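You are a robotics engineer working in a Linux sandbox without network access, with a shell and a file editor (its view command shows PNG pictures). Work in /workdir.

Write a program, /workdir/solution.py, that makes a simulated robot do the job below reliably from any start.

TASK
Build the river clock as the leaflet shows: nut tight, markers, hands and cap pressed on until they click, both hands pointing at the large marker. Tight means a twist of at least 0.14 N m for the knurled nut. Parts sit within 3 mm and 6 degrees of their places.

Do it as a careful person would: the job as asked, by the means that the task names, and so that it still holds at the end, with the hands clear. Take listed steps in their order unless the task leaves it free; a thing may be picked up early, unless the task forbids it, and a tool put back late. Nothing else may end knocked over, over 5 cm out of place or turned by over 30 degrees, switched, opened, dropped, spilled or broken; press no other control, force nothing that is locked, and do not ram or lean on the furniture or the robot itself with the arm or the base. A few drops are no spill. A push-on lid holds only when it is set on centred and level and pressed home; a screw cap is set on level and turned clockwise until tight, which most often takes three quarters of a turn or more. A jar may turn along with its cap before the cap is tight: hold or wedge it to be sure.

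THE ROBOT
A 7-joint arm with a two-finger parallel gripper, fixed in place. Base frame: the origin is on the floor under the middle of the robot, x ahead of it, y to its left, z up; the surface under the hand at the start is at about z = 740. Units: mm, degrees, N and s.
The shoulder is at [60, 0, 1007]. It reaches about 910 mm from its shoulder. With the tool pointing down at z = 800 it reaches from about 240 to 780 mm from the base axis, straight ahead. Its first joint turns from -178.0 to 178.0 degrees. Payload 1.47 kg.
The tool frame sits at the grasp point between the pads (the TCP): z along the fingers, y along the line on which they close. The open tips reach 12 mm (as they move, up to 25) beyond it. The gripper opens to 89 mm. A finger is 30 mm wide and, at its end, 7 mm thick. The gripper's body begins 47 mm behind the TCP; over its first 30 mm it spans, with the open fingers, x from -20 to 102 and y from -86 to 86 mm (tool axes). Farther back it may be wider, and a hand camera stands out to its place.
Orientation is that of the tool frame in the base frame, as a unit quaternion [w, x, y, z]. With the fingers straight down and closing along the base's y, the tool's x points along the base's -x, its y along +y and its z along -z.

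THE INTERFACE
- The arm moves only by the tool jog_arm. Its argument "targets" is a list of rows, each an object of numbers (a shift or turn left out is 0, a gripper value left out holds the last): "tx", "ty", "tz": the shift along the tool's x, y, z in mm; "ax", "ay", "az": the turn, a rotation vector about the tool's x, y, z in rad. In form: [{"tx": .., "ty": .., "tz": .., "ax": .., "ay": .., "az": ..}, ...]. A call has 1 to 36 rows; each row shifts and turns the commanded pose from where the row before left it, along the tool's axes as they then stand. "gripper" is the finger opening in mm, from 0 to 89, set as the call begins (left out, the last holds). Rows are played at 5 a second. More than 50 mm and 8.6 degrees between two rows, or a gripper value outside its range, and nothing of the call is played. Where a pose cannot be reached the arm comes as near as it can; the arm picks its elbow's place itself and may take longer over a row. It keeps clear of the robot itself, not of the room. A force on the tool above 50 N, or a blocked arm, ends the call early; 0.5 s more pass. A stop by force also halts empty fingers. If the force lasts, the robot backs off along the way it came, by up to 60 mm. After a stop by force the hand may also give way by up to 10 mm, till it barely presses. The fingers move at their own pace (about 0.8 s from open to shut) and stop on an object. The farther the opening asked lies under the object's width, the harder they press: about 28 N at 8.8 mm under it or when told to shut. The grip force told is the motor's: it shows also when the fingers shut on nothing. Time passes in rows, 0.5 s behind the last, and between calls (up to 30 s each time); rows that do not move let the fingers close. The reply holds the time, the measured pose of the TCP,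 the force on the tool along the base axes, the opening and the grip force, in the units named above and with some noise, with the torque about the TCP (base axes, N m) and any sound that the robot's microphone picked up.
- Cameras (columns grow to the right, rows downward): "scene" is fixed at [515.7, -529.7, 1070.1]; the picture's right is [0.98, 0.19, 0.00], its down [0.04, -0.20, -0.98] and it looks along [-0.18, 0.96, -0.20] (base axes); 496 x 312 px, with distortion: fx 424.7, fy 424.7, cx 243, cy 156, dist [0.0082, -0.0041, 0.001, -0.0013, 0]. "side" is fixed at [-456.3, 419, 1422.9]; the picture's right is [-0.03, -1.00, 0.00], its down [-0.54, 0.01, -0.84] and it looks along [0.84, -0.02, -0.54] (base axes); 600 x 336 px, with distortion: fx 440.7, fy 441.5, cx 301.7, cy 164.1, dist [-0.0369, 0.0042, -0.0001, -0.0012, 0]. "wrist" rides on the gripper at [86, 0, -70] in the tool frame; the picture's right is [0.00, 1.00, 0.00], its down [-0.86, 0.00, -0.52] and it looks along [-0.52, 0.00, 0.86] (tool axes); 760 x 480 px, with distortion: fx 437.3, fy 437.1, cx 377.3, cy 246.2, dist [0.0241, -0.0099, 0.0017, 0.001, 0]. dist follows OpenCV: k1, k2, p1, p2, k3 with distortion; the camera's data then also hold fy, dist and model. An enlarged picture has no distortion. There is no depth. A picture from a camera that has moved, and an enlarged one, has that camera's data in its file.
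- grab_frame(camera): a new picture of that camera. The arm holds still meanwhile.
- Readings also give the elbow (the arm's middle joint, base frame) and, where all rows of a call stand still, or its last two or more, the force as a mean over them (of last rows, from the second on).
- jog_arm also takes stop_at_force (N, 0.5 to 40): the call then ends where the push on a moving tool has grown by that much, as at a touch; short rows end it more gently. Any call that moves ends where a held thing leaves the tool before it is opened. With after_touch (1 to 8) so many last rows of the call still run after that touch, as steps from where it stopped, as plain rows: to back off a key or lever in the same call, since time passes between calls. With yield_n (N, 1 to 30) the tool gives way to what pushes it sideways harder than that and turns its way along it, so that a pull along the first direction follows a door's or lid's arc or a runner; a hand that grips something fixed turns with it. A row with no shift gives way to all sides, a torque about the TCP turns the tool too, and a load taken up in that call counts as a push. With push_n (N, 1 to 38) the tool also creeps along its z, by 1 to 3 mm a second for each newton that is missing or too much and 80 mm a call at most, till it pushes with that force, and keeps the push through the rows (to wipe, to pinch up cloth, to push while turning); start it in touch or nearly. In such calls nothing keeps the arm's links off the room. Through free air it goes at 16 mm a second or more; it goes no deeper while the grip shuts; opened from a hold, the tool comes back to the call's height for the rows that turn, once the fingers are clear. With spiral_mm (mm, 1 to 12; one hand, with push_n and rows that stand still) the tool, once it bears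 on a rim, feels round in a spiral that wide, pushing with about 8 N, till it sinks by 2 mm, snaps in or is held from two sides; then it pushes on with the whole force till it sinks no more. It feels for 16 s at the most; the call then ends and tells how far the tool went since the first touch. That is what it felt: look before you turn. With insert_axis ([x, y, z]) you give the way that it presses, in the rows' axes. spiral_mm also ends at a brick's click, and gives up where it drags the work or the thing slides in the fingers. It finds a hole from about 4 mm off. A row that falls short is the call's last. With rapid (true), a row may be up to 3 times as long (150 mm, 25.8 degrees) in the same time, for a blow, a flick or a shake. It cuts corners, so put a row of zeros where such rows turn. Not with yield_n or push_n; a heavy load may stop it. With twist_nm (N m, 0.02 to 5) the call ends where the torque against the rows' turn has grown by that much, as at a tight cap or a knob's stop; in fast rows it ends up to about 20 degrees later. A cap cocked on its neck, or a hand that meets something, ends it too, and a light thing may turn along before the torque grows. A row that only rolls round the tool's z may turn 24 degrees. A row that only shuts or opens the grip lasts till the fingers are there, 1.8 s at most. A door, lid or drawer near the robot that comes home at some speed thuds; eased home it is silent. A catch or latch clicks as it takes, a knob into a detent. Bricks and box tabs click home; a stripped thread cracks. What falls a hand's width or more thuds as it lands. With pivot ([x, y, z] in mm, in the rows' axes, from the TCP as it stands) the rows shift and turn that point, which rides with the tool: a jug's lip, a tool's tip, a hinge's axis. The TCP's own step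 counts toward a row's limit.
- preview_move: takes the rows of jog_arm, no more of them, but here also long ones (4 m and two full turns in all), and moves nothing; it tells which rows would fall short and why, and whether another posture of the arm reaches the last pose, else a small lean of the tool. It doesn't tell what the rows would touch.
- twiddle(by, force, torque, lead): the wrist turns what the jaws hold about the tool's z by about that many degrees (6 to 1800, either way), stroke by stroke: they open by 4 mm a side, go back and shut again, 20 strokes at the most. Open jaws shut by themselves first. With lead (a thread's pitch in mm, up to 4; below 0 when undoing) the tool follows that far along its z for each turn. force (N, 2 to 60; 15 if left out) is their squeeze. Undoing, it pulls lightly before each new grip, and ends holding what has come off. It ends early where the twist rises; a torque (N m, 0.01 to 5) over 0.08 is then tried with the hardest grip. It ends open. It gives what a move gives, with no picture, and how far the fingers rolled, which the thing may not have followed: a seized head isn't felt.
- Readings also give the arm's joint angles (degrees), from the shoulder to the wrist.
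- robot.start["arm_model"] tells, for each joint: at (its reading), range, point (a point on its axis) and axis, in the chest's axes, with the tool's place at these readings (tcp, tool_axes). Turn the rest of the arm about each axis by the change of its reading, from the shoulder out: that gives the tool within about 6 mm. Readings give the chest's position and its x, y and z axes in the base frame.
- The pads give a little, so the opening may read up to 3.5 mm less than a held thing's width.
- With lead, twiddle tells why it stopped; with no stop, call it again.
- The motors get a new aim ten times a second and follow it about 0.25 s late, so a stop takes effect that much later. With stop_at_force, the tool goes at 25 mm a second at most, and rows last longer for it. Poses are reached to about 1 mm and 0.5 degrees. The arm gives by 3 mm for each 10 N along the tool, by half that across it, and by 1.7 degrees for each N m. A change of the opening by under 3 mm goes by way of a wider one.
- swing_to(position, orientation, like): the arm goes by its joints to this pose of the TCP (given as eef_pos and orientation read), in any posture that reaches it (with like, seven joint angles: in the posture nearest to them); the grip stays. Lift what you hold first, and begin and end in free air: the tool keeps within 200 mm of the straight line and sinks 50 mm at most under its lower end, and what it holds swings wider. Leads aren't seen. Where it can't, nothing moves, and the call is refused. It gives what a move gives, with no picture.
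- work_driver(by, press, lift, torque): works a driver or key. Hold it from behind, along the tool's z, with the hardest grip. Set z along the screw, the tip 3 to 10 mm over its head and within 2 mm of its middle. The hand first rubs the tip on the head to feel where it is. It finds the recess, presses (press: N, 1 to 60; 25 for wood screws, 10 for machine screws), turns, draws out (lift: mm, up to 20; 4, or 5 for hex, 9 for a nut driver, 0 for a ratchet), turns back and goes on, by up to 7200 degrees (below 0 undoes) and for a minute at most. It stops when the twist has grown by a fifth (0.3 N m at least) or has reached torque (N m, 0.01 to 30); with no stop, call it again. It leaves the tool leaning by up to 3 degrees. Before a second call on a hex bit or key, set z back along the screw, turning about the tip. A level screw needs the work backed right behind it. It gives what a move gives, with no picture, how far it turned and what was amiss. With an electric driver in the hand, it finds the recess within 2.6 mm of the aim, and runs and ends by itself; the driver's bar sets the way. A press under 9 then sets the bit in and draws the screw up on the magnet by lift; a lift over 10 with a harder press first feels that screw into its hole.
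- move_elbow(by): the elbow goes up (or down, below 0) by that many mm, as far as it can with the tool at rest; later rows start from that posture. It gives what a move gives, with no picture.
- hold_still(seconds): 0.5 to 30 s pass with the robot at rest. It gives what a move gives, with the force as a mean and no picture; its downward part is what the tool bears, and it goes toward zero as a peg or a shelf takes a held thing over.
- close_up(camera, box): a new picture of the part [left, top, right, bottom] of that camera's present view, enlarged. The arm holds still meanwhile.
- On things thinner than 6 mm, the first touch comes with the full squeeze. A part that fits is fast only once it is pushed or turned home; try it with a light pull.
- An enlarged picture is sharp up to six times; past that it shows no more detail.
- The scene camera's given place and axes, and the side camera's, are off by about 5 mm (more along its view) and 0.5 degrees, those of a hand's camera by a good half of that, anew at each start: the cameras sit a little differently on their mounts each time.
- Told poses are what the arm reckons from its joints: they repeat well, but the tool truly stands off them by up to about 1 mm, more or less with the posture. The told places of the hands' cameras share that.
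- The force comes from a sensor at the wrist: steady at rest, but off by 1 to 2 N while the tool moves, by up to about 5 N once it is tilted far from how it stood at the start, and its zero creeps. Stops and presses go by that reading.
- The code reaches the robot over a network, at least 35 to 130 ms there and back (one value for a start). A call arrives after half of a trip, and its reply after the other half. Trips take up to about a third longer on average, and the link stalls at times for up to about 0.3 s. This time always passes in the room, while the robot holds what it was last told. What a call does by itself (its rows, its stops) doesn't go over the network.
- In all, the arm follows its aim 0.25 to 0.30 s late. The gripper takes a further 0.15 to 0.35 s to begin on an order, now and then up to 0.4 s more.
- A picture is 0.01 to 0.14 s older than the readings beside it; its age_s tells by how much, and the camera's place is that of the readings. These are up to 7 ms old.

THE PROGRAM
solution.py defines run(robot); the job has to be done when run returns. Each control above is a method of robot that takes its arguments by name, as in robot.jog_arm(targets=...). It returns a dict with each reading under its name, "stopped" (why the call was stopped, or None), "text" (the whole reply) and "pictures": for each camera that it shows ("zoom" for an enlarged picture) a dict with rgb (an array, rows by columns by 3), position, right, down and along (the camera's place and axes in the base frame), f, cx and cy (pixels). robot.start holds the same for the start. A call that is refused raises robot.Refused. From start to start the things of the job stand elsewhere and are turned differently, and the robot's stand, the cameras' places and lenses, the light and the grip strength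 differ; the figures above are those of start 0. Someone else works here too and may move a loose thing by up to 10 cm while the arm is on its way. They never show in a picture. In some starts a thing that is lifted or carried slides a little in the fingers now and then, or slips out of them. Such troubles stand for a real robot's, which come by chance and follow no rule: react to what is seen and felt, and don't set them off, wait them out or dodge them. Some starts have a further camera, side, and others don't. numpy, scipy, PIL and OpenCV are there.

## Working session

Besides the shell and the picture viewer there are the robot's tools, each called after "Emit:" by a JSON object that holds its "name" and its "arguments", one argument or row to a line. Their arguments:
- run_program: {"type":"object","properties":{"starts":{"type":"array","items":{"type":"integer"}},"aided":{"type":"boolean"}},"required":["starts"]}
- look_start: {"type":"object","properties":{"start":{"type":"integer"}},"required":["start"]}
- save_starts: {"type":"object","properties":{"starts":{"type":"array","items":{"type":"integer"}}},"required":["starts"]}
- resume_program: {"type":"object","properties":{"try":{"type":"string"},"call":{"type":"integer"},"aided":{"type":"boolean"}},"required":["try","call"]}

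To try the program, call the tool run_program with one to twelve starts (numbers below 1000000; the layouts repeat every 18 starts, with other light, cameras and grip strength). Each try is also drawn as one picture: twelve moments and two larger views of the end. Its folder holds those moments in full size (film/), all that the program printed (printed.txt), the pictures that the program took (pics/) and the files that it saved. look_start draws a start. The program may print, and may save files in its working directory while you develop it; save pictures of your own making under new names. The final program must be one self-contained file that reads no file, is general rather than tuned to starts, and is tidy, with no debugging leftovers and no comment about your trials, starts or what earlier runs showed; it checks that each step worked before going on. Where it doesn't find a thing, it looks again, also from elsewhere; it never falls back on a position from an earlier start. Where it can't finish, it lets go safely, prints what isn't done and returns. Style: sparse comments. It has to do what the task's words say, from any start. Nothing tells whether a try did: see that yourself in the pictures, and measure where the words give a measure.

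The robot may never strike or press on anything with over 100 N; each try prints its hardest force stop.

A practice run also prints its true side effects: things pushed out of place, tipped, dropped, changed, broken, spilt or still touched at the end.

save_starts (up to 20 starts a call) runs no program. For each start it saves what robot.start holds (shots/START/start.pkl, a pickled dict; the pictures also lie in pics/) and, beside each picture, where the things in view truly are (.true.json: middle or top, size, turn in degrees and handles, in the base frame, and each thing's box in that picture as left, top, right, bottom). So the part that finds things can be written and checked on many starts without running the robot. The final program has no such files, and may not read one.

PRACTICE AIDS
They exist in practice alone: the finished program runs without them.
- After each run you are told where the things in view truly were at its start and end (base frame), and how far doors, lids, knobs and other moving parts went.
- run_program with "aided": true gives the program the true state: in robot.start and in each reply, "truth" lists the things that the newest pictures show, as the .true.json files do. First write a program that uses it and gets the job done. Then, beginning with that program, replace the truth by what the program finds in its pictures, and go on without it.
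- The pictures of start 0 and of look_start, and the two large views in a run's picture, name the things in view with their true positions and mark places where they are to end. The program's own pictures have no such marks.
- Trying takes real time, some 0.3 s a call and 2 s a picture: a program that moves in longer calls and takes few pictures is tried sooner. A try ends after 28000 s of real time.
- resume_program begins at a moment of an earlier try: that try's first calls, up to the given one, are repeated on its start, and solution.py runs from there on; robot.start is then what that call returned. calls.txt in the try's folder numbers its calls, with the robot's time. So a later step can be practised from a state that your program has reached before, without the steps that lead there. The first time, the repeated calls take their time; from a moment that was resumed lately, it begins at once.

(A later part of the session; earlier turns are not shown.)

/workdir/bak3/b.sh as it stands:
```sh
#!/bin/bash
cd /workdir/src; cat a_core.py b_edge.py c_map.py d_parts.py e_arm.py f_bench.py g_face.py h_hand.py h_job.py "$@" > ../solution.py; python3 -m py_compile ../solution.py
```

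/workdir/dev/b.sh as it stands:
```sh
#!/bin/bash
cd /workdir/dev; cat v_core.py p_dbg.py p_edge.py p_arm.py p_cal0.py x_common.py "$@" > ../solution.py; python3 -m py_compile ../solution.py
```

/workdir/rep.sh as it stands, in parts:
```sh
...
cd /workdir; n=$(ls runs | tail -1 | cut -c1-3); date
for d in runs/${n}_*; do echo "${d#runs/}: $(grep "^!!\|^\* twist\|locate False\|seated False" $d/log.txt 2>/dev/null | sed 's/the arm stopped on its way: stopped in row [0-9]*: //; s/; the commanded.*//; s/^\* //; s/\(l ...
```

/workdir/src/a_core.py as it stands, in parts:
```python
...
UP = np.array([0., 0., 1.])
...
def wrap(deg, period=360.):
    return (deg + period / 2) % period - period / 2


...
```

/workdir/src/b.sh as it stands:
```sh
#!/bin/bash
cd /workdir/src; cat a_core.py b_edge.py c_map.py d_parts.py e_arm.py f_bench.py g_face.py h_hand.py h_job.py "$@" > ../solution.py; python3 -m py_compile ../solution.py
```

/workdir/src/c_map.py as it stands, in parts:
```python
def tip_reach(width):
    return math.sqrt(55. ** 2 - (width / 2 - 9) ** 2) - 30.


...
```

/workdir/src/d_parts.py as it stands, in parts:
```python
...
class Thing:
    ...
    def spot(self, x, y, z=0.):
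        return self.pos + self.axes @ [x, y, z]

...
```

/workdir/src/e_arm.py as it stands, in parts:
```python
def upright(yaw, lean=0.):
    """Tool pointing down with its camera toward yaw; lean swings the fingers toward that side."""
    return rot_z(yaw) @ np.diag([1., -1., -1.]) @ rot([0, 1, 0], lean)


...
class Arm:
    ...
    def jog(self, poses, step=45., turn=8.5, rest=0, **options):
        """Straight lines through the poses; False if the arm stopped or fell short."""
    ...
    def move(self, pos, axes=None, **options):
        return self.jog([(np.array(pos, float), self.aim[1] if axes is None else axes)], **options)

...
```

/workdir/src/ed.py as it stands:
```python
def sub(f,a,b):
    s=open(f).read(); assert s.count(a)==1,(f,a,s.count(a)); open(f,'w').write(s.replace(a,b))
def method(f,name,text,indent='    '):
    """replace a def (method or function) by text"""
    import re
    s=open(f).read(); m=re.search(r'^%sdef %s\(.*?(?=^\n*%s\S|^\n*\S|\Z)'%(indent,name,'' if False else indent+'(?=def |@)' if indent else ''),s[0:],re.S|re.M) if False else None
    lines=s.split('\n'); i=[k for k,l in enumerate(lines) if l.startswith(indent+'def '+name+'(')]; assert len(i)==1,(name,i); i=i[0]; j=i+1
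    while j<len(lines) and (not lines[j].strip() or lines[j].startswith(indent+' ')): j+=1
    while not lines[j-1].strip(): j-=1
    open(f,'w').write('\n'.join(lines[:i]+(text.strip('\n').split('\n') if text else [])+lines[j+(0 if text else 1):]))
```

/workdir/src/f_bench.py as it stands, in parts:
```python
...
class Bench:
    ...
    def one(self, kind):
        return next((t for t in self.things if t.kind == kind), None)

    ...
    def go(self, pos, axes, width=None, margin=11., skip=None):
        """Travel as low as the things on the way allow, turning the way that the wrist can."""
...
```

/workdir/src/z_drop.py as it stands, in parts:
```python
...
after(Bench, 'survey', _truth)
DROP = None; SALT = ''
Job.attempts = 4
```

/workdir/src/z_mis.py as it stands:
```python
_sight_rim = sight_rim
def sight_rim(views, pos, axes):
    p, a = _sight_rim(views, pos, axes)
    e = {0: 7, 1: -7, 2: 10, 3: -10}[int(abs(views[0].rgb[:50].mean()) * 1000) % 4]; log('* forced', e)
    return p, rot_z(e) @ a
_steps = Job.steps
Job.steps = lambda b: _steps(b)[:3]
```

```bash
cd /workdir; for d in runs/050_*; do echo $d; sed -n '/forced/,$p' $d/log.txt | grep "forced\|held face\|^\* face\|^!!\|square_face<.*TOUCH\|feel<thread" | sed 's/ T .*w / w /; s/ j .*//' | cut -c1-130; done
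```

```text
runs/050_start167
* forced -7
* held face 240 -1 offset -1.4,-0.0,5.6 yaw -53.5 TRUE-est 0.0,-0.6,-0.7 yaw -45.0 tilt 0 shaft -0.9,0.8,0.0 ray 0.7,0.7,0.0
 #62 113 feel<thread_face 302.7,373.7,813.8 y-74.2,-40.9 d 0.3,-0.3,-0.2 F 0.1,0.7,-0.3 w 14.1 28
* face False 375.95,419.60,769.23 -37.48 [8] TRUE-est 1.7,1.0,-1.2 yaw -37.0 tilt 3
* face False 378.95,420.60,769.23 -37.48 [8] TRUE-est 1.7,1.1,-1.2 yaw -38.0 tilt 2
* face False 378.95,419.60,769.23 -38.98 [8] TRUE-est 1.7,2.1,-1.2 yaw -38.0 tilt 2
* face False 378.95,419.60,769.23 -38.98 [8] TRUE-est 1.6,2.1,-1.2 yaw -39.0 tilt 2
* face False 378.95,419.60,769.23 -40.48 [8] TRUE-est 1.5,2.2,-1.2 yaw -40.0 tilt 2
!! face: the face does not lie on the movement
* face False 378.95,419.60,769.23 -40.48 [8] TRUE-est 1.5,2.2,-1.2 yaw -40.0 tilt 2
* face False 378.95,419.60,769.23 -40.48 [8] TRUE-est 1.4,2.2,-0.2 yaw -41.0 tilt 1
* face True 379.50,420.30,770.01 -41.79 [8] TRUE-est -0.2,0.6,-0.0 yaw -42.0 tilt 0
!! The clock is built.
runs/050_start168
* forced -7
* held face 330 -1 offset -1.4,0.0,1.2 yaw -52.1 TRUE-est -0.5,0.4,-1.8 yaw -45.0 tilt 0 shaft 0.0,0.0,0.0 ray -0.7,0.7,0.0
 #74 146 feel<thread_face 423.4,274.3,814.3 y15.7,-35.4 d 0.6,-0.0,-0.3 F 1.3,1.6,-3.5 w 13.9 28
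* face False 377.63,349.89,769.60 -37.57 [7] TRUE-est 1.1,-0.3,-1.6 yaw -37.0 tilt 3
* face False 380.63,349.89,769.60 -37.57 [7] TRUE-est -0.0,1.8,-1.6 yaw -38.0 tilt 2
* face False 379.63,349.89,769.60 -37.57 [7] TRUE-est 1.0,0.8,-1.6 yaw -38.0 tilt 2
* face False 379.63,349.89,769.60 -39.07 [7] TRUE-est 0.9,0.8,-1.6 yaw -39.0 tilt 2
* face False 379.63,349.89,769.60 -39.07 [7] TRUE-est 0.9,0.8,-1.6 yaw -39.0 tilt 2
!! face: the face does not lie on the movement
* face False 379.63,349.89,769.60 -39.07 [7] TRUE-est 0.9,0.8,-1.6 yaw -39.0 tilt 2
* face False 379.63,349.89,769.60 -40.57 [7] TRUE-est 0.8,0.9,-1.6 yaw -40.0 tilt 2
* face True 379.90,350.11,769.98 -41.54 [8] TRUE-est -0.5,-0.3,0.0 yaw -41.0 tilt 0
* face True 380.08,349.94,770.05 -43.54 [8] TRUE-est 0.2,0.0,-0.0 yaw -43.0 tilt 0
!! The clock is built.
runs/050_start179
* forced -7
* held face 240 -1 offset -1.8,0.0,1.6 yaw -50.7 TRUE-est 0.7,-0.2,-2.6 yaw -44.0 tilt 1 shaft -0.4,0.4,0.0 ray 0.7,0.7,0.0
 #75 159 feel<thread_face 271.2,343.8,813.7 y-73.9,-29.2 d 0.1,0.2,-0.4 F -0.6,0.5,-3.5 w 14.1 28
* face False 342.18,385.41,769.79 -37.46 [8] TRUE-est 0.4,0.3,-1.8 yaw -38.0 tilt 3
* face False 344.18,386.41,769.79 -38.96 [8] TRUE-est 0.4,0.3,-1.8 yaw -39.0 tilt 2
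* face False 344.18,386.41,769.79 -40.46 [8] TRUE-est 0.3,0.4,-0.8 yaw -40.0 tilt 2
* face True 343.82,386.41,770.10 -41.68 [8] TRUE-est -0.5,-0.5,-0.1 yaw -42.0 tilt 0
!! The clock is built.
runs/050_start181
* forced -10
* held face 195 1 offset -1.4,-0.0,7.2 yaw -55.0 TRUE-est 0.2,-0.9,-2.9 yaw -45.0 tilt 1 shaft -0.6,-0.3,0.0 ray 0.5,-0.9,0.0
 #62 116 feel<thread_face 296.2,394.3,816.0 y59.0,51.1 d 0.1,0.1,-0.1 F -1.1,-0.2,-3.8 w 14.0 23
* face False 377.56,349.44,769.68 -33.06 [8] TRUE-est 0.4,1.0,-2.7 yaw -34.0 tilt 3
* face False 379.56,351.44,769.68 -34.56 [7] TRUE-est 0.4,-0.0,-2.7 yaw -34.0 tilt 3
* face False 379.56,350.44,769.68 -34.56 [7] TRUE-est 1.4,1.0,-2.7 yaw -34.0 tilt 3
* face False 380.56,350.44,769.68 -34.56 [8] TRUE-est 0.3,1.1,-2.7 yaw -35.0 tilt 3
* face False 380.56,350.44,769.68 -34.56 [7] TRUE-est 0.3,1.1,-2.7 yaw -35.0 tilt 3
!! face: the face does not lie on the movement
* face False 380.56,350.44,769.68 -34.56 [8] TRUE-est 0.3,1.1,-2.7 yaw -35.0 tilt 3
* face False 380.56,350.44,769.68 -34.56 [8] TRUE-est 0.3,1.1,-2.7 yaw -35.0 tilt 3
* face False 380.56,350.44,769.68 -34.56 [7] TRUE-est 0.3,1.1,-2.7 yaw -35.0 tilt 3
* face False 380.56,350.44,769.68 -34.56 [8] TRUE-est 0.3,1.1,-2.7 yaw -35.0 tilt 3
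* face False 380.56,350.44,769.68 -36.06 [8] TRUE-est 0.3,1.1,-1.7 yaw -35.0 tilt 3
!! face: the face does not lie on the movement
* face False 380.56,350.44,769.68 -36.06 [8] TRUE-est 0.3,1.1,-1.7 yaw -35.0 tilt 3
* face False 380.56,350.44,769.68 -36.06 [8] TRUE-est 0.2,1.1,-1.7 yaw -36.0 tilt 3
* face False 380.56,350.44,769.68 -36.06 [8] TRUE-est 0.2,1.1,-1.7 yaw -36.0 tilt 3
* face False 380.56,349.44,769.68 -36.06 [8] TRUE-est 0.2,2.1,-1.7 yaw -36.0 tilt 3
* face False 380.56,349.44,769.68 -36.06 [8] TRUE-est 0.2,2.1,-1.7 yaw -36.0 tilt 3
!! face: the face does not lie on the movement
* face False 381.56,350.44,769.68 -36.06 [8] TRUE-est -0.8,1.1,-1.7 yaw -36.0 tilt 3
* face False 381.56,350.44,769.68 -36.06 [8] TRUE-est -0.8,1.1,-1.7 yaw -36.0 tilt 3
* face False 381.56,350.44,769.68 -36.06 [8] TRUE-est -0.9,1.2,-1.7 yaw -37.0 tilt 3
* face False 381.56,350.44,769.68 -36.06 [8] TRUE-est -0.9,1.2,-1.7 yaw -37.0 tilt 3
* face False 380.56,349.44,769.68 -37.56 [8] TRUE-est 0.1,1.2,-1.7 yaw -37.0 tilt 3
!! face: the face does not lie on the movement
* face False 380.56,350.44,769.68 -37.56 [8] TRUE-est 0.1,0.2,-1.7 yaw -37.0 tilt 3
* face False 380.56,350.44,769.68 -37.56 [8] TRUE-est 0.1,1.2,-1.7 yaw -37.0 tilt 3
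* face False 380.56,350.44,769.68 -37.56 [8] TRUE-est 0.1,0.2,-1.7 yaw -37.0 tilt 3
* face False 380.56,350.44,769.68 -37.56 [8] TRUE-est 0.1,0.2,-1.7 yaw -37.0 tilt 3
* face False 380.56,349.44,769.68 -37.56 [8] TRUE-est 0.1,1.2,-1.7 yaw -37.0 tilt 3
!! face: the face does not lie on the movement
* face False 380.56,350.44,769.68 -37.56 [8] TRUE-est 0.1,0.2,-1.7 yaw -37.0 tilt 3
* face False 380.56,350.44,769.68 -37.56 [8] TRUE-est 0.1,0.2,-1.7 yaw -38.0 tilt 2
* face False 380.56,350.44,769.68 -39.06 [8] TRUE-est 0.1,0.2,-1.7 yaw -38.0 tilt 2
* face False 380.56,350.44,769.68 -39.06 [8] TRUE-est 0.1,0.2,-1.7 yaw -38.0 tilt 2
* face False 380.56,350.44,769.68 -39.06 [8] TRUE-est -0.0,0.3,-1.7 yaw -39.0 tilt 2
!! face: the face does not lie on the movement
!! Stopped: 6 attempts at the face failed. Not done: face.
```

```bash
cd /workdir/src; cat > /tmp/e7.py <<'EOF'
import sys; sys.path.insert(0,'/workdir/src')
from ed import *
method('h_job.py','square_face','''
    def square_face(self):
        """Push the flat into line with the sides of the open fingers, just over the fence, going the way that it must turn."""
        arm, jig = self.arm, self.one('jig')
        axes, height = upright(jig.yaw + 90), 29.5 + tip_reach(66)
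        aside = 25 * np.sign(wrap(self.one('face').yaw - jig.yaw))
        self.go(jig.spot(aside, -104, height + 22), axes, width=66)
        if arm.move(jig.spot(aside, -104, height), step=8, stop_at_force=4.):
            arm.jog([(jig.spot(aside, -97.5, height), axes), (jig.spot(0, -87.5, height), axes)], step=2.5, stop_at_force=8.)
        arm.jog([(arm.aim[0] - 12 * jig.axes[:, 1] + rise * UP, axes) for rise in (0, 30)], step=10)
''')
EOF
python3 /tmp/e7.py; sed -i 's/e = {0: 7.*% 4\]; log/e = 10 if views[0].pos[0] < 300 else -10; log/' z_mis.py; cat z_mis.py; ./b.sh z_dbg.py z_mis.py
```

```text
_sight_rim = sight_rim
def sight_rim(views, pos, axes):
    p, a = _sight_rim(views, pos, axes)
    e = 10 if views[0].pos[0] < 300 else -10; log('* forced', e)
    return p, rot_z(e) @ a
_steps = Job.steps
Job.steps = lambda b: _steps(b)[:3]
```

Emit:
{"name": "run_program", "arguments": {
  "starts": [181,168],
  "aided": true
}}

```text
start 181: the program ran to its end; ended at 135 s after 79 calls; force stops 0; side effects: none; picture: runs/051_start181/film.png
truly, at the start (base frame, mm): clock movement middle [621.0, -61.0, 774.0], turned 46.0 degrees; clock face middle [178.0, 497.0, 771.0], turned -39.0 degrees; washer middle [548.0, 34.0, 767.0], turned -138.0 degrees; large hour marker middle [340.0, 119.0, 748.0], turned 1.0 degrees; small hour marker middle [307.0, 195.0, 748.0], turned -53.0 degrees; small hour marker middle [447.0, 9.0, 748.0], turned 76.0 degrees; small hour marker middle [523.0, 62.0, 758.0], turned -138.0 degrees; knurled nut middle [488.0, 205.0, 744.0], turned 0.0 degrees; hour hand middle [549.0, 147.0, 744.0], turned -84.0 degrees; minute hand middle [699.0, 263.0, 744.0], turned -48.0 degrees; center cap middle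 [578.0, 225.0, 745.0], turned 81.0 degrees; drying rest middle [174.0, 493.0, 752.0], turned -51.0 degrees; leaflet middle [582.0, 502.0, 873.0], turned -42.0 degrees; drilled block middle [494.0, 94.0, 753.0], turned -48.0 degrees
truly, at the end (base frame, mm): clock movement middle [378.0, 351.0, 786.0], turned 45.0 degrees; clock face middle [383.0, 355.0, 777.0], turned -45.0 degrees; washer middle [548.0, 34.0, 767.0], turned -138.0 degrees; large hour marker middle [340.0, 119.0, 748.0], turned 1.0 degrees; small hour marker middle [307.0, 195.0, 748.0], turned -53.0 degrees; small hour marker middle [447.0, 9.0, 748.0], turned 76.0 degrees; small hour marker middle [523.0, 62.0, 758.0], turned -138.0 degrees; knurled nut middle [488.0, 205.0, 744.0], turned 0.0 degrees; hour hand middle [549.0, 147.0, 744.0], turned -84.0 degrees; minute hand middle [699.0, 263.0, 744.0], turned -48.0 degrees; center cap middle [578.0, 225.0, 745.0], turned 81.0 degrees; leaflet middle [582.0, 502.0, 873.0], turned -42.0 degrees; drying rest middle [174.0, 493.0, 752.0], turned -51.0 degrees; drilled block middle [494.0, 94.0, 753.0], turned -48.0 degrees

start 168: the program ran to its end; ended at 139 s after 81 calls; force stops 0; side effects: none; picture: runs/051_start168/film.png
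truly, at the start (base frame, mm): clock movement middle [532.0, 261.0, 774.0], turned 167.0 degrees; clock face middle [196.0, 541.0, 771.0], turned -55.0 degrees; washer middle [545.0, 35.0, 767.0], turned -135.0 degrees; large hour marker middle [374.0, 110.0, 748.0], turned 80.0 degrees; small hour marker middle [296.0, 236.0, 748.0], turned 80.0 degrees; small hour marker middle [545.0, 108.0, 748.0], turned 166.0 degrees; small hour marker middle [403.0, 38.0, 748.0], turned 25.0 degrees; knurled nut middle [463.0, 229.0, 744.0], turned -131.0 degrees; hour hand middle [592.0, 186.0, 744.0], turned -36.0 degrees; minute hand middle [628.0, 121.0, 744.0], turned -18.0 degrees; center cap middle [486.0, 173.0, 745.0], turned -70.0 degrees; drilled block middle [488.0, 92.0, 753.0], turned -45.0 degrees
truly, at the end (base frame, mm): clock movement middle [379.0, 350.0, 786.0], turned -135.0 degrees; clock face middle [384.0, 355.0, 777.0], turned -45.0 degrees; washer middle [545.0, 35.0, 767.0], turned -135.0 degrees; large hour marker middle [374.0, 110.0, 748.0], turned 80.0 degrees; small hour marker middle [296.0, 236.0, 748.0], turned 80.0 degrees; small hour marker middle [545.0, 108.0, 748.0], turned 166.0 degrees; small hour marker middle [403.0, 38.0, 748.0], turned 25.0 degrees; knurled nut middle [463.0, 229.0, 744.0], turned -131.0 degrees; hour hand middle [592.0, 186.0, 744.0], turned -36.0 degrees; minute hand middle [628.0, 121.0, 744.0], turned -18.0 degrees; center cap middle [486.0, 173.0, 745.0], turned -70.0 degrees; leaflet middle [608.0, 436.0, 873.0], turned -51.0 degrees; drying rest middle [192.0, 538.0, 752.0], turned -67.0 degrees; drilled block middle [488.0, 92.0, 753.0], turned -45.0 degrees
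```

```bash
cd /workdir; for d in runs/051_*; do echo $d; sed -n '/forced/,$p' $d/log.txt | grep "forced\|held face\|^\* face\|^!!\|square_face<.*TOUCH\|feel<thread" | sed 's/ T .*w / w /; s/ j .*//' | cut -c1-130 | head -14; done
```

```text
runs/051_start168
* forced -10
* held face 330 -1 offset -1.0,-0.0,2.0 yaw -54.9 TRUE-est -0.3,-0.5,-2.5 yaw -45.0 tilt 0 shaft 0.2,0.2,0.0 ray -0.7,0.7,0.0
 #64 112 feel<thread_face 426.8,276.8,813.9 y14.9,-47.8 d -0.1,0.6,-0.4 F 1.0,1.5,-3.4 w 13.9 28
* face False 379.11,349.41,769.32 -37.63 [7] TRUE-est 0.6,0.2,-1.3 yaw -37.0 tilt 3
* face True 379.79,350.53,769.97 -44.69 [8] TRUE-est 0.3,0.6,0.0 yaw -45.0 tilt 0
!! The clock is built.
runs/051_start181
* forced 10
* held face 195 1 offset -1.0,0.0,0.4 yaw -35.9 TRUE-est 0.7,-0.9,-2.5 yaw -46.0 tilt 1 shaft -0.5,-0.3,0.0 ray 0.5,-0.9,0.0
 #62 110 feel<thread_face 320.5,415.3,814.3 y59.5,-45.0 d -0.3,0.3,-0.0 F -1.4,-0.8,-4.2 w 14.0 23
* face False 378.63,350.35,769.54 -52.59 [8] TRUE-est 0.0,1.3,-1.5 yaw -52.0 tilt 3
* face True 379.68,351.27,770.06 -45.14 [8] TRUE-est -0.6,-0.2,-0.1 yaw -45.0 tilt 0
!! The clock is built.
```

```bash
cd /workdir/src; rm -rf ../bak3; cp -r ../src ../bak3; sed -i "s/SALT = ''/SALT = 'b'/" z_drop.py; ./b.sh z_dbg.py z_drop.py
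```

```text
(no output)
```

Emit:
{"name": "run_program", "arguments": {
  "starts": [182,185,187,190],
  "aided": true
}}

```text
start 182: the program ran to its end; ended at 1907 s after 1025 calls; force stops 0; side effects: none; picture: runs/052_start182/film.png
truly, at the start (base frame, mm): clock movement middle [682.0, 228.0, 774.0], turned -141.0 degrees; clock face middle [344.0, 473.0, 771.0], turned -45.0 degrees; washer middle [670.0, -24.0, 767.0], turned -133.0 degrees; large hour marker middle [507.0, 58.0, 748.0], turned 108.0 degrees; small hour marker middle [566.0, 204.0, 748.0], turned 179.0 degrees; small hour marker middle [685.0, 28.0, 748.0], turned 19.0 degrees; small hour marker middle [757.0, 151.0, 748.0], turned 22.0 degrees; knurled nut middle [609.0, 174.0, 744.0], turned -84.0 degrees; hour hand middle [723.0, 170.0, 744.0], turned -31.0 degrees; minute hand middle [810.0, 90.0, 744.0], turned -7.0 degrees; center cap middle [655.0, 85.0, 745.0], turned -156.0 degrees; drilled block middle [611.0, 31.0, 753.0], turned -43.0 degrees
truly, at the end (base frame, mm): clock movement middle [485.0, 314.0, 786.0], turned -135.0 degrees; clock face middle [489.0, 318.0, 777.0], turned -44.0 degrees; washer middle [486.0, 291.0, 785.0], turned 141.0 degrees; large hour marker middle [529.0, 359.0, 785.0], turned 161.0 degrees; small hour marker middle [530.0, 271.0, 785.0], turned -169.0 degrees; small hour marker middle [516.0, 292.0, 792.0], turned 67.0 degrees; small hour marker middle [442.0, 270.0, 785.0], turned 49.0 degrees; knurled nut middle [485.0, 314.0, 788.0], turned -175.0 degrees; hour hand middle [496.0, 325.0, 802.0], turned -45.0 degrees; minute hand middle [500.0, 330.0, 811.0], turned -44.0 degrees; center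 cap middle [485.0, 314.0, 820.0], turned -124.0 degrees; leaflet middle [669.0, 484.0, 873.0], turned -46.0 degrees; drying rest middle [340.0, 469.0, 752.0], turned -57.0 degrees; drilled block middle [611.0, 31.0, 753.0], turned -43.0 degrees

start 185: the program ran to its end; ended at 2931 s after 1539 calls; force stops 0; side effects: none; picture: runs/052_start185/film.png
truly, at the start (base frame, mm): clock movement middle [533.0, 342.0, 774.0], turned -87.0 degrees; clock face middle [169.0, 555.0, 771.0], turned -71.0 degrees; washer middle [545.0, 105.0, 767.0], turned -135.0 degrees; large hour marker middle [412.0, 265.0, 748.0], turned -46.0 degrees; small hour marker middle [339.0, 160.0, 748.0], turned -45.0 degrees; small hour marker middle [491.0, 39.0, 748.0], turned -63.0 degrees; small hour marker middle [379.0, 143.0, 748.0], turned -68.0 degrees; knurled nut middle [359.0, 221.0, 744.0], turned 28.0 degrees; hour hand middle [575.0, 287.0, 744.0], turned -53.0 degrees; minute hand middle [684.0, 237.0, 744.0], turned -14.0 degrees; center cap middle [491.0, 272.0, 745.0], turned -123.0 degrees; drilled block middle [488.0, 163.0, 753.0], turned -45.0 degrees
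truly, at the end (base frame, mm): clock movement middle [378.0, 421.0, 786.0], turned -136.0 degrees; clock face middle [383.0, 424.0, 777.0], turned -47.0 degrees; washer middle [433.0, 385.0, 753.0], turned -179.0 degrees; large hour marker middle [424.0, 463.0, 785.0], turned -59.0 degrees; small hour marker middle [333.0, 378.0, 785.0], turned -48.0 degrees; small hour marker middle [421.0, 375.0, 785.0], turned -25.0 degrees; small hour marker middle [427.0, 259.0, 746.0], turned -171.0 degrees; knurled nut middle [378.0, 421.0, 788.0], turned 106.0 degrees; hour hand middle [392.0, 427.0, 802.0], turned -64.0 degrees; minute hand middle [394.0, 435.0, 811.0], turned -47.0 degrees; center cap middle [234.0, 529.0, 746.0], turned -69.0 degrees

start 187: the program ran to its end; ended at 2225 s after 1126 calls; force stops 0; side effects: none; picture: runs/052_start187/film.png
truly, at the start (base frame, mm): clock movement middle [707.0, 228.0, 774.0], turned -159.0 degrees; clock face middle [260.0, 363.0, 771.0], turned -25.0 degrees; washer middle [533.0, -4.0, 767.0], turned -150.0 degrees; large hour marker middle [618.0, 170.0, 748.0], turned -28.0 degrees; small hour marker middle [548.0, 134.0, 748.0], turned 63.0 degrees; small hour marker middle [620.0, 90.0, 748.0], turned -125.0 degrees; small hour marker middle [698.0, 134.0, 748.0], turned 123.0 degrees; knurled nut middle [608.0, 253.0, 744.0], turned 7.0 degrees; hour hand middle [774.0, 335.0, 744.0], turned 0.0 degrees; minute hand middle [686.0, 59.0, 744.0], turned -23.0 degrees; center cap middle [634.0, 133.0, 745.0], turned -32.0 degrees; drying rest middle [258.0, 358.0, 752.0], turned -37.0 degrees; drilled block middle [493.0, 67.0, 753.0], turned -60.0 degrees
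truly, at the end (base frame, mm): clock movement middle [484.0, 316.0, 786.0], turned -135.0 degrees; clock face middle [489.0, 320.0, 777.0], turned -48.0 degrees; washer middle [485.0, 316.0, 785.0], turned -138.0 degrees; large hour marker middle [568.0, 279.0, 760.0], turned 27.0 degrees; small hour marker middle [577.0, 158.0, 746.0], turned 16.0 degrees; small hour marker middle [439.0, 274.0, 785.0], turned -174.0 degrees; small hour marker middle [443.0, 362.0, 785.0], turned 124.0 degrees; knurled nut middle [518.0, 296.0, 788.0], turned 138.0 degrees; hour hand middle [495.0, 326.0, 802.0], turned -48.0 degrees; minute hand middle [501.0, 330.0, 811.0], turned -48.0 degrees; center cap middle [484.0, 316.0, 821.0], turned -1.0 degrees; drilled block middle [493.0, 67.0, 753.0], turned -60.0 degrees; leaflet middle [616.0, 544.0, 873.0], turned -46.0 degrees

start 190: the program ran to its end; ended at 1733 s after 948 calls; force stops 0; side effects: none; picture: runs/052_start190/film.png
truly, at the start (base frame, mm): clock movement middle [434.0, 197.0, 774.0], turned 126.0 degrees; clock face middle [348.0, 566.0, 771.0], turned -60.0 degrees; washer middle [653.0, 49.0, 767.0], turned -139.0 degrees; large hour marker middle [645.0, 168.0, 748.0], turned -2.0 degrees; small hour marker middle [460.0, 126.0, 748.0], turned 139.0 degrees; small hour marker middle [732.0, 113.0, 748.0], turned 110.0 degrees; small hour marker middle [557.0, 80.0, 748.0], turned -132.0 degrees; knurled nut middle [608.0, 196.0, 744.0], turned 152.0 degrees; hour hand middle [687.0, 199.0, 744.0], turned -79.0 degrees; minute hand middle [835.0, 172.0, 744.0], turned -26.0 degrees; center cap middle [715.0, 272.0, 745.0], turned 26.0 degrees; drying rest middle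 [343.0, 563.0, 752.0], turned -72.0 degrees
truly, at the end (base frame, mm): clock movement middle [519.0, 350.0, 786.0], turned -45.0 degrees; clock face middle [522.0, 354.0, 777.0], turned -45.0 degrees; washer middle [555.0, 262.0, 753.0], turned -143.0 degrees; large hour marker middle [562.0, 394.0, 785.0], turned 99.0 degrees; small hour marker middle [475.0, 306.0, 785.0], turned -114.0 degrees; small hour marker middle [563.0, 306.0, 785.0], turned -174.0 degrees; small hour marker middle [474.0, 394.0, 785.0], turned -152.0 degrees; knurled nut middle [519.0, 350.0, 788.0], turned 90.0 degrees; hour hand middle [516.0, 365.0, 802.0], turned 9.0 degrees; minute hand middle [534.0, 366.0, 811.0], turned -45.0 degrees; center cap middle [519.0, 350.0, 820.0], turned 61.0 degrees; leaflet middle [699.0, 527.0, 873.0], turned -47.0 degrees; drilled block middle [600.0, 110.0, 753.0], turned -49.0 degrees; drying rest middle [343.0, 563.0, 752.0], turned -72.0 degrees
```

```bash
cd /workdir; for d in runs/052_*; do echo $d; grep -n "^!!\|STEP FAILED\|seated False" $d/log.txt | grep -v ": dropped$" | sed 's/the arm stopped on its way: stopped in row [0-9]*: //; s/; the commanded.*//' | cut -c1-130; grep -c "STEP OK" $d/log.txt; done
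```

```text
runs/052_start182
164:!! washer: the fingers missed the washer
225:!! washer: the fingers missed the washer
259:!! washer: the fingers missed the washer
260:* STEP FAILED washer 4 attempts at the washer failed
758:!! marker at 9: no small marker could be found and taken
901:!! marker at 9: no small marker could be found and taken
1037:!! marker at 9: no small marker could be found and taken
1180:!! marker at 9: no small marker could be found and taken
1181:* STEP FAILED marker at 9 4 attempts at the marker at 9 failed
1536:!! The clock is built.
10
runs/052_start185
289:!! washer: no washer could be found and taken
317:!! washer: the arm stopped on its way: out of reach
399:!! washer: the arm stopped on its way: out of reach
400:* STEP FAILED washer 4 attempts at the washer failed
908:!! marker at 9: no small marker could be found and taken
1094:!! marker at 9: no small marker could be found and taken
1280:!! marker at 9: no small marker could be found and taken
1460:!! marker at 9: no small marker could be found and taken
1461:* STEP FAILED marker at 9 4 attempts at the marker at 9 failed
1722:!! hour hand: no hour hand could be found and taken
1869:!! hour hand: no hour hand could be found and taken
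2014:!! hour hand: no hour hand could be found and taken
2015:* STEP FAILED hour hand 4 attempts at the hour hand failed
2275:!! cap: no cap could be found and taken
2448:!! cap: no cap could be found and taken
2619:!! cap: no cap could be found and taken
2620:* STEP FAILED cap 4 attempts at the cap failed
2623:!! The clock is built.
8
runs/052_start187
189:!! washer: the washer slipped out of the fingers
368:!! nut: no nut could be found and taken
500:!! nut: no nut could be found and taken
634:!! nut: no nut could be found and taken
635:* STEP FAILED nut 4 attempts at the nut failed
839:!! marker at 6: the small marker came loose again
868:!! marker at 6: the fingers met something beside the small marker
1164:!! marker at 12: no large marker could be found and taken
1306:!! marker at 12: no large marker could be found and taken
1445:!! marker at 12: no large marker could be found and taken
1446:* STEP FAILED marker at 12 4 attempts at the marker at 12 failed
1460:!! hour hand: the fingers missed the hour hand
1626:!! minute hand: the held thing left the tool
1744:!! cap: the fingers missed the cap
1777:!! cap: the fingers missed the cap
1810:!! cap: the fingers missed the cap
1811:* STEP FAILED cap 4 attempts at the cap failed
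1814:!! The clock is built.
9
runs/052_start190
189:!! washer: the held thing left the tool
220:!! washer: the washer cannot be taken where it is
252:!! washer: the washer cannot be taken where it is
253:* STEP FAILED washer 4 attempts at the washer failed
919:!! hour hand: no hour hand could be found and taken
1001:!! hour hand: the fingers missed the hour hand
1097:!! hour hand: the hour hand cannot be taken where it is
1098:* STEP FAILED hour hand 4 attempts at the hour hand failed
1171:!! minute hand: the fingers missed the minute hand
1301:!! The clock is built.
10
```

```bash
cd /workdir; ls; ls src; wc -l src/*.py; ls runs | tail -12
```

```text
__pycache__
all_scene0.png
all_scene1.png
all_side0.png
all_side1.png
all_wrist0.png
all_wrist1.png
bak1
bak2
bak3
dev
m1.png
m2.png
m3.png
mont.py
pics
rep.sh
runs
shots
solution.py
src
start0
a_core.py
b.sh
b_edge.py
c_map.py
d_parts.py
e_arm.py
ed.py
f_bench.py
g_face.py
h_hand.py
h_job.py
l.sh
lab.py
o1.txt
o2.txt
q.py
q2.py
show.py
t1.py
t10.py
t11.py
t12.py
t13.py
t14.py
t15.py
t16.py
t17.py
t18.py
t19.py
t2.py
t20.py
t21.py
t22.py
t23.py
t24.py
t25.py
t26.py
t27.py
t28.py
t29.py
t3.py
t4.py
t5.py
t6.py
t7.py
t8.py
t9.py
x1.py
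x2.py
z_dbg.py
z_drop.py
z_exp.py
z_face.py
z_mis.py
z_nut.py
    95 src/a_core.py
    96 src/b_edge.py
   173 src/c_map.py
   327 src/d_parts.py
   204 src/e_arm.py
    10 src/ed.py
   333 src/f_bench.py
    92 src/g_face.py
   322 src/h_hand.py
   377 src/h_job.py
    39 src/lab.py
    13 src/q.py
     9 src/q2.py
    11 src/show.py
    12 src/t1.py
    30 src/t10.py
     7 src/t11.py
    10 src/t12.py
    16 src/t13.py
     9 src/t14.py
    18 src/t15.py
    13 src/t16.py
    17 src/t17.py
    16 src/t18.py
    19 src/t19.py
    15 src/t2.py
    12 src/t20.py
    15 src/t21.py
    29 src/t22.py
    58 src/t23.py
    20 src/t24.py
    23 src/t25.py
    19 src/t26.py
    12 src/t27.py
    24 src/t28.py
    31 src/t29.py
     8 src/t3.py
    15 src/t4.py
     6 src/t5.py
    14 src/t6.py
    17 src/t7.py
    15 src/t8.py
    27 src/t9.py
   320 src/x1.py
    42 src/x2.py
    93 src/z_dbg.py
    30 src/z_drop.py
    22 src/z_exp.py
     2 src/z_face.py
     7 src/z_mis.py
    29 src/z_nut.py
  3173 total
049_start189
049_start195
050_start167
050_start168
050_start179
050_start181
051_start168
051_start181
052_start182
052_start185
052_start187
052_start190
```

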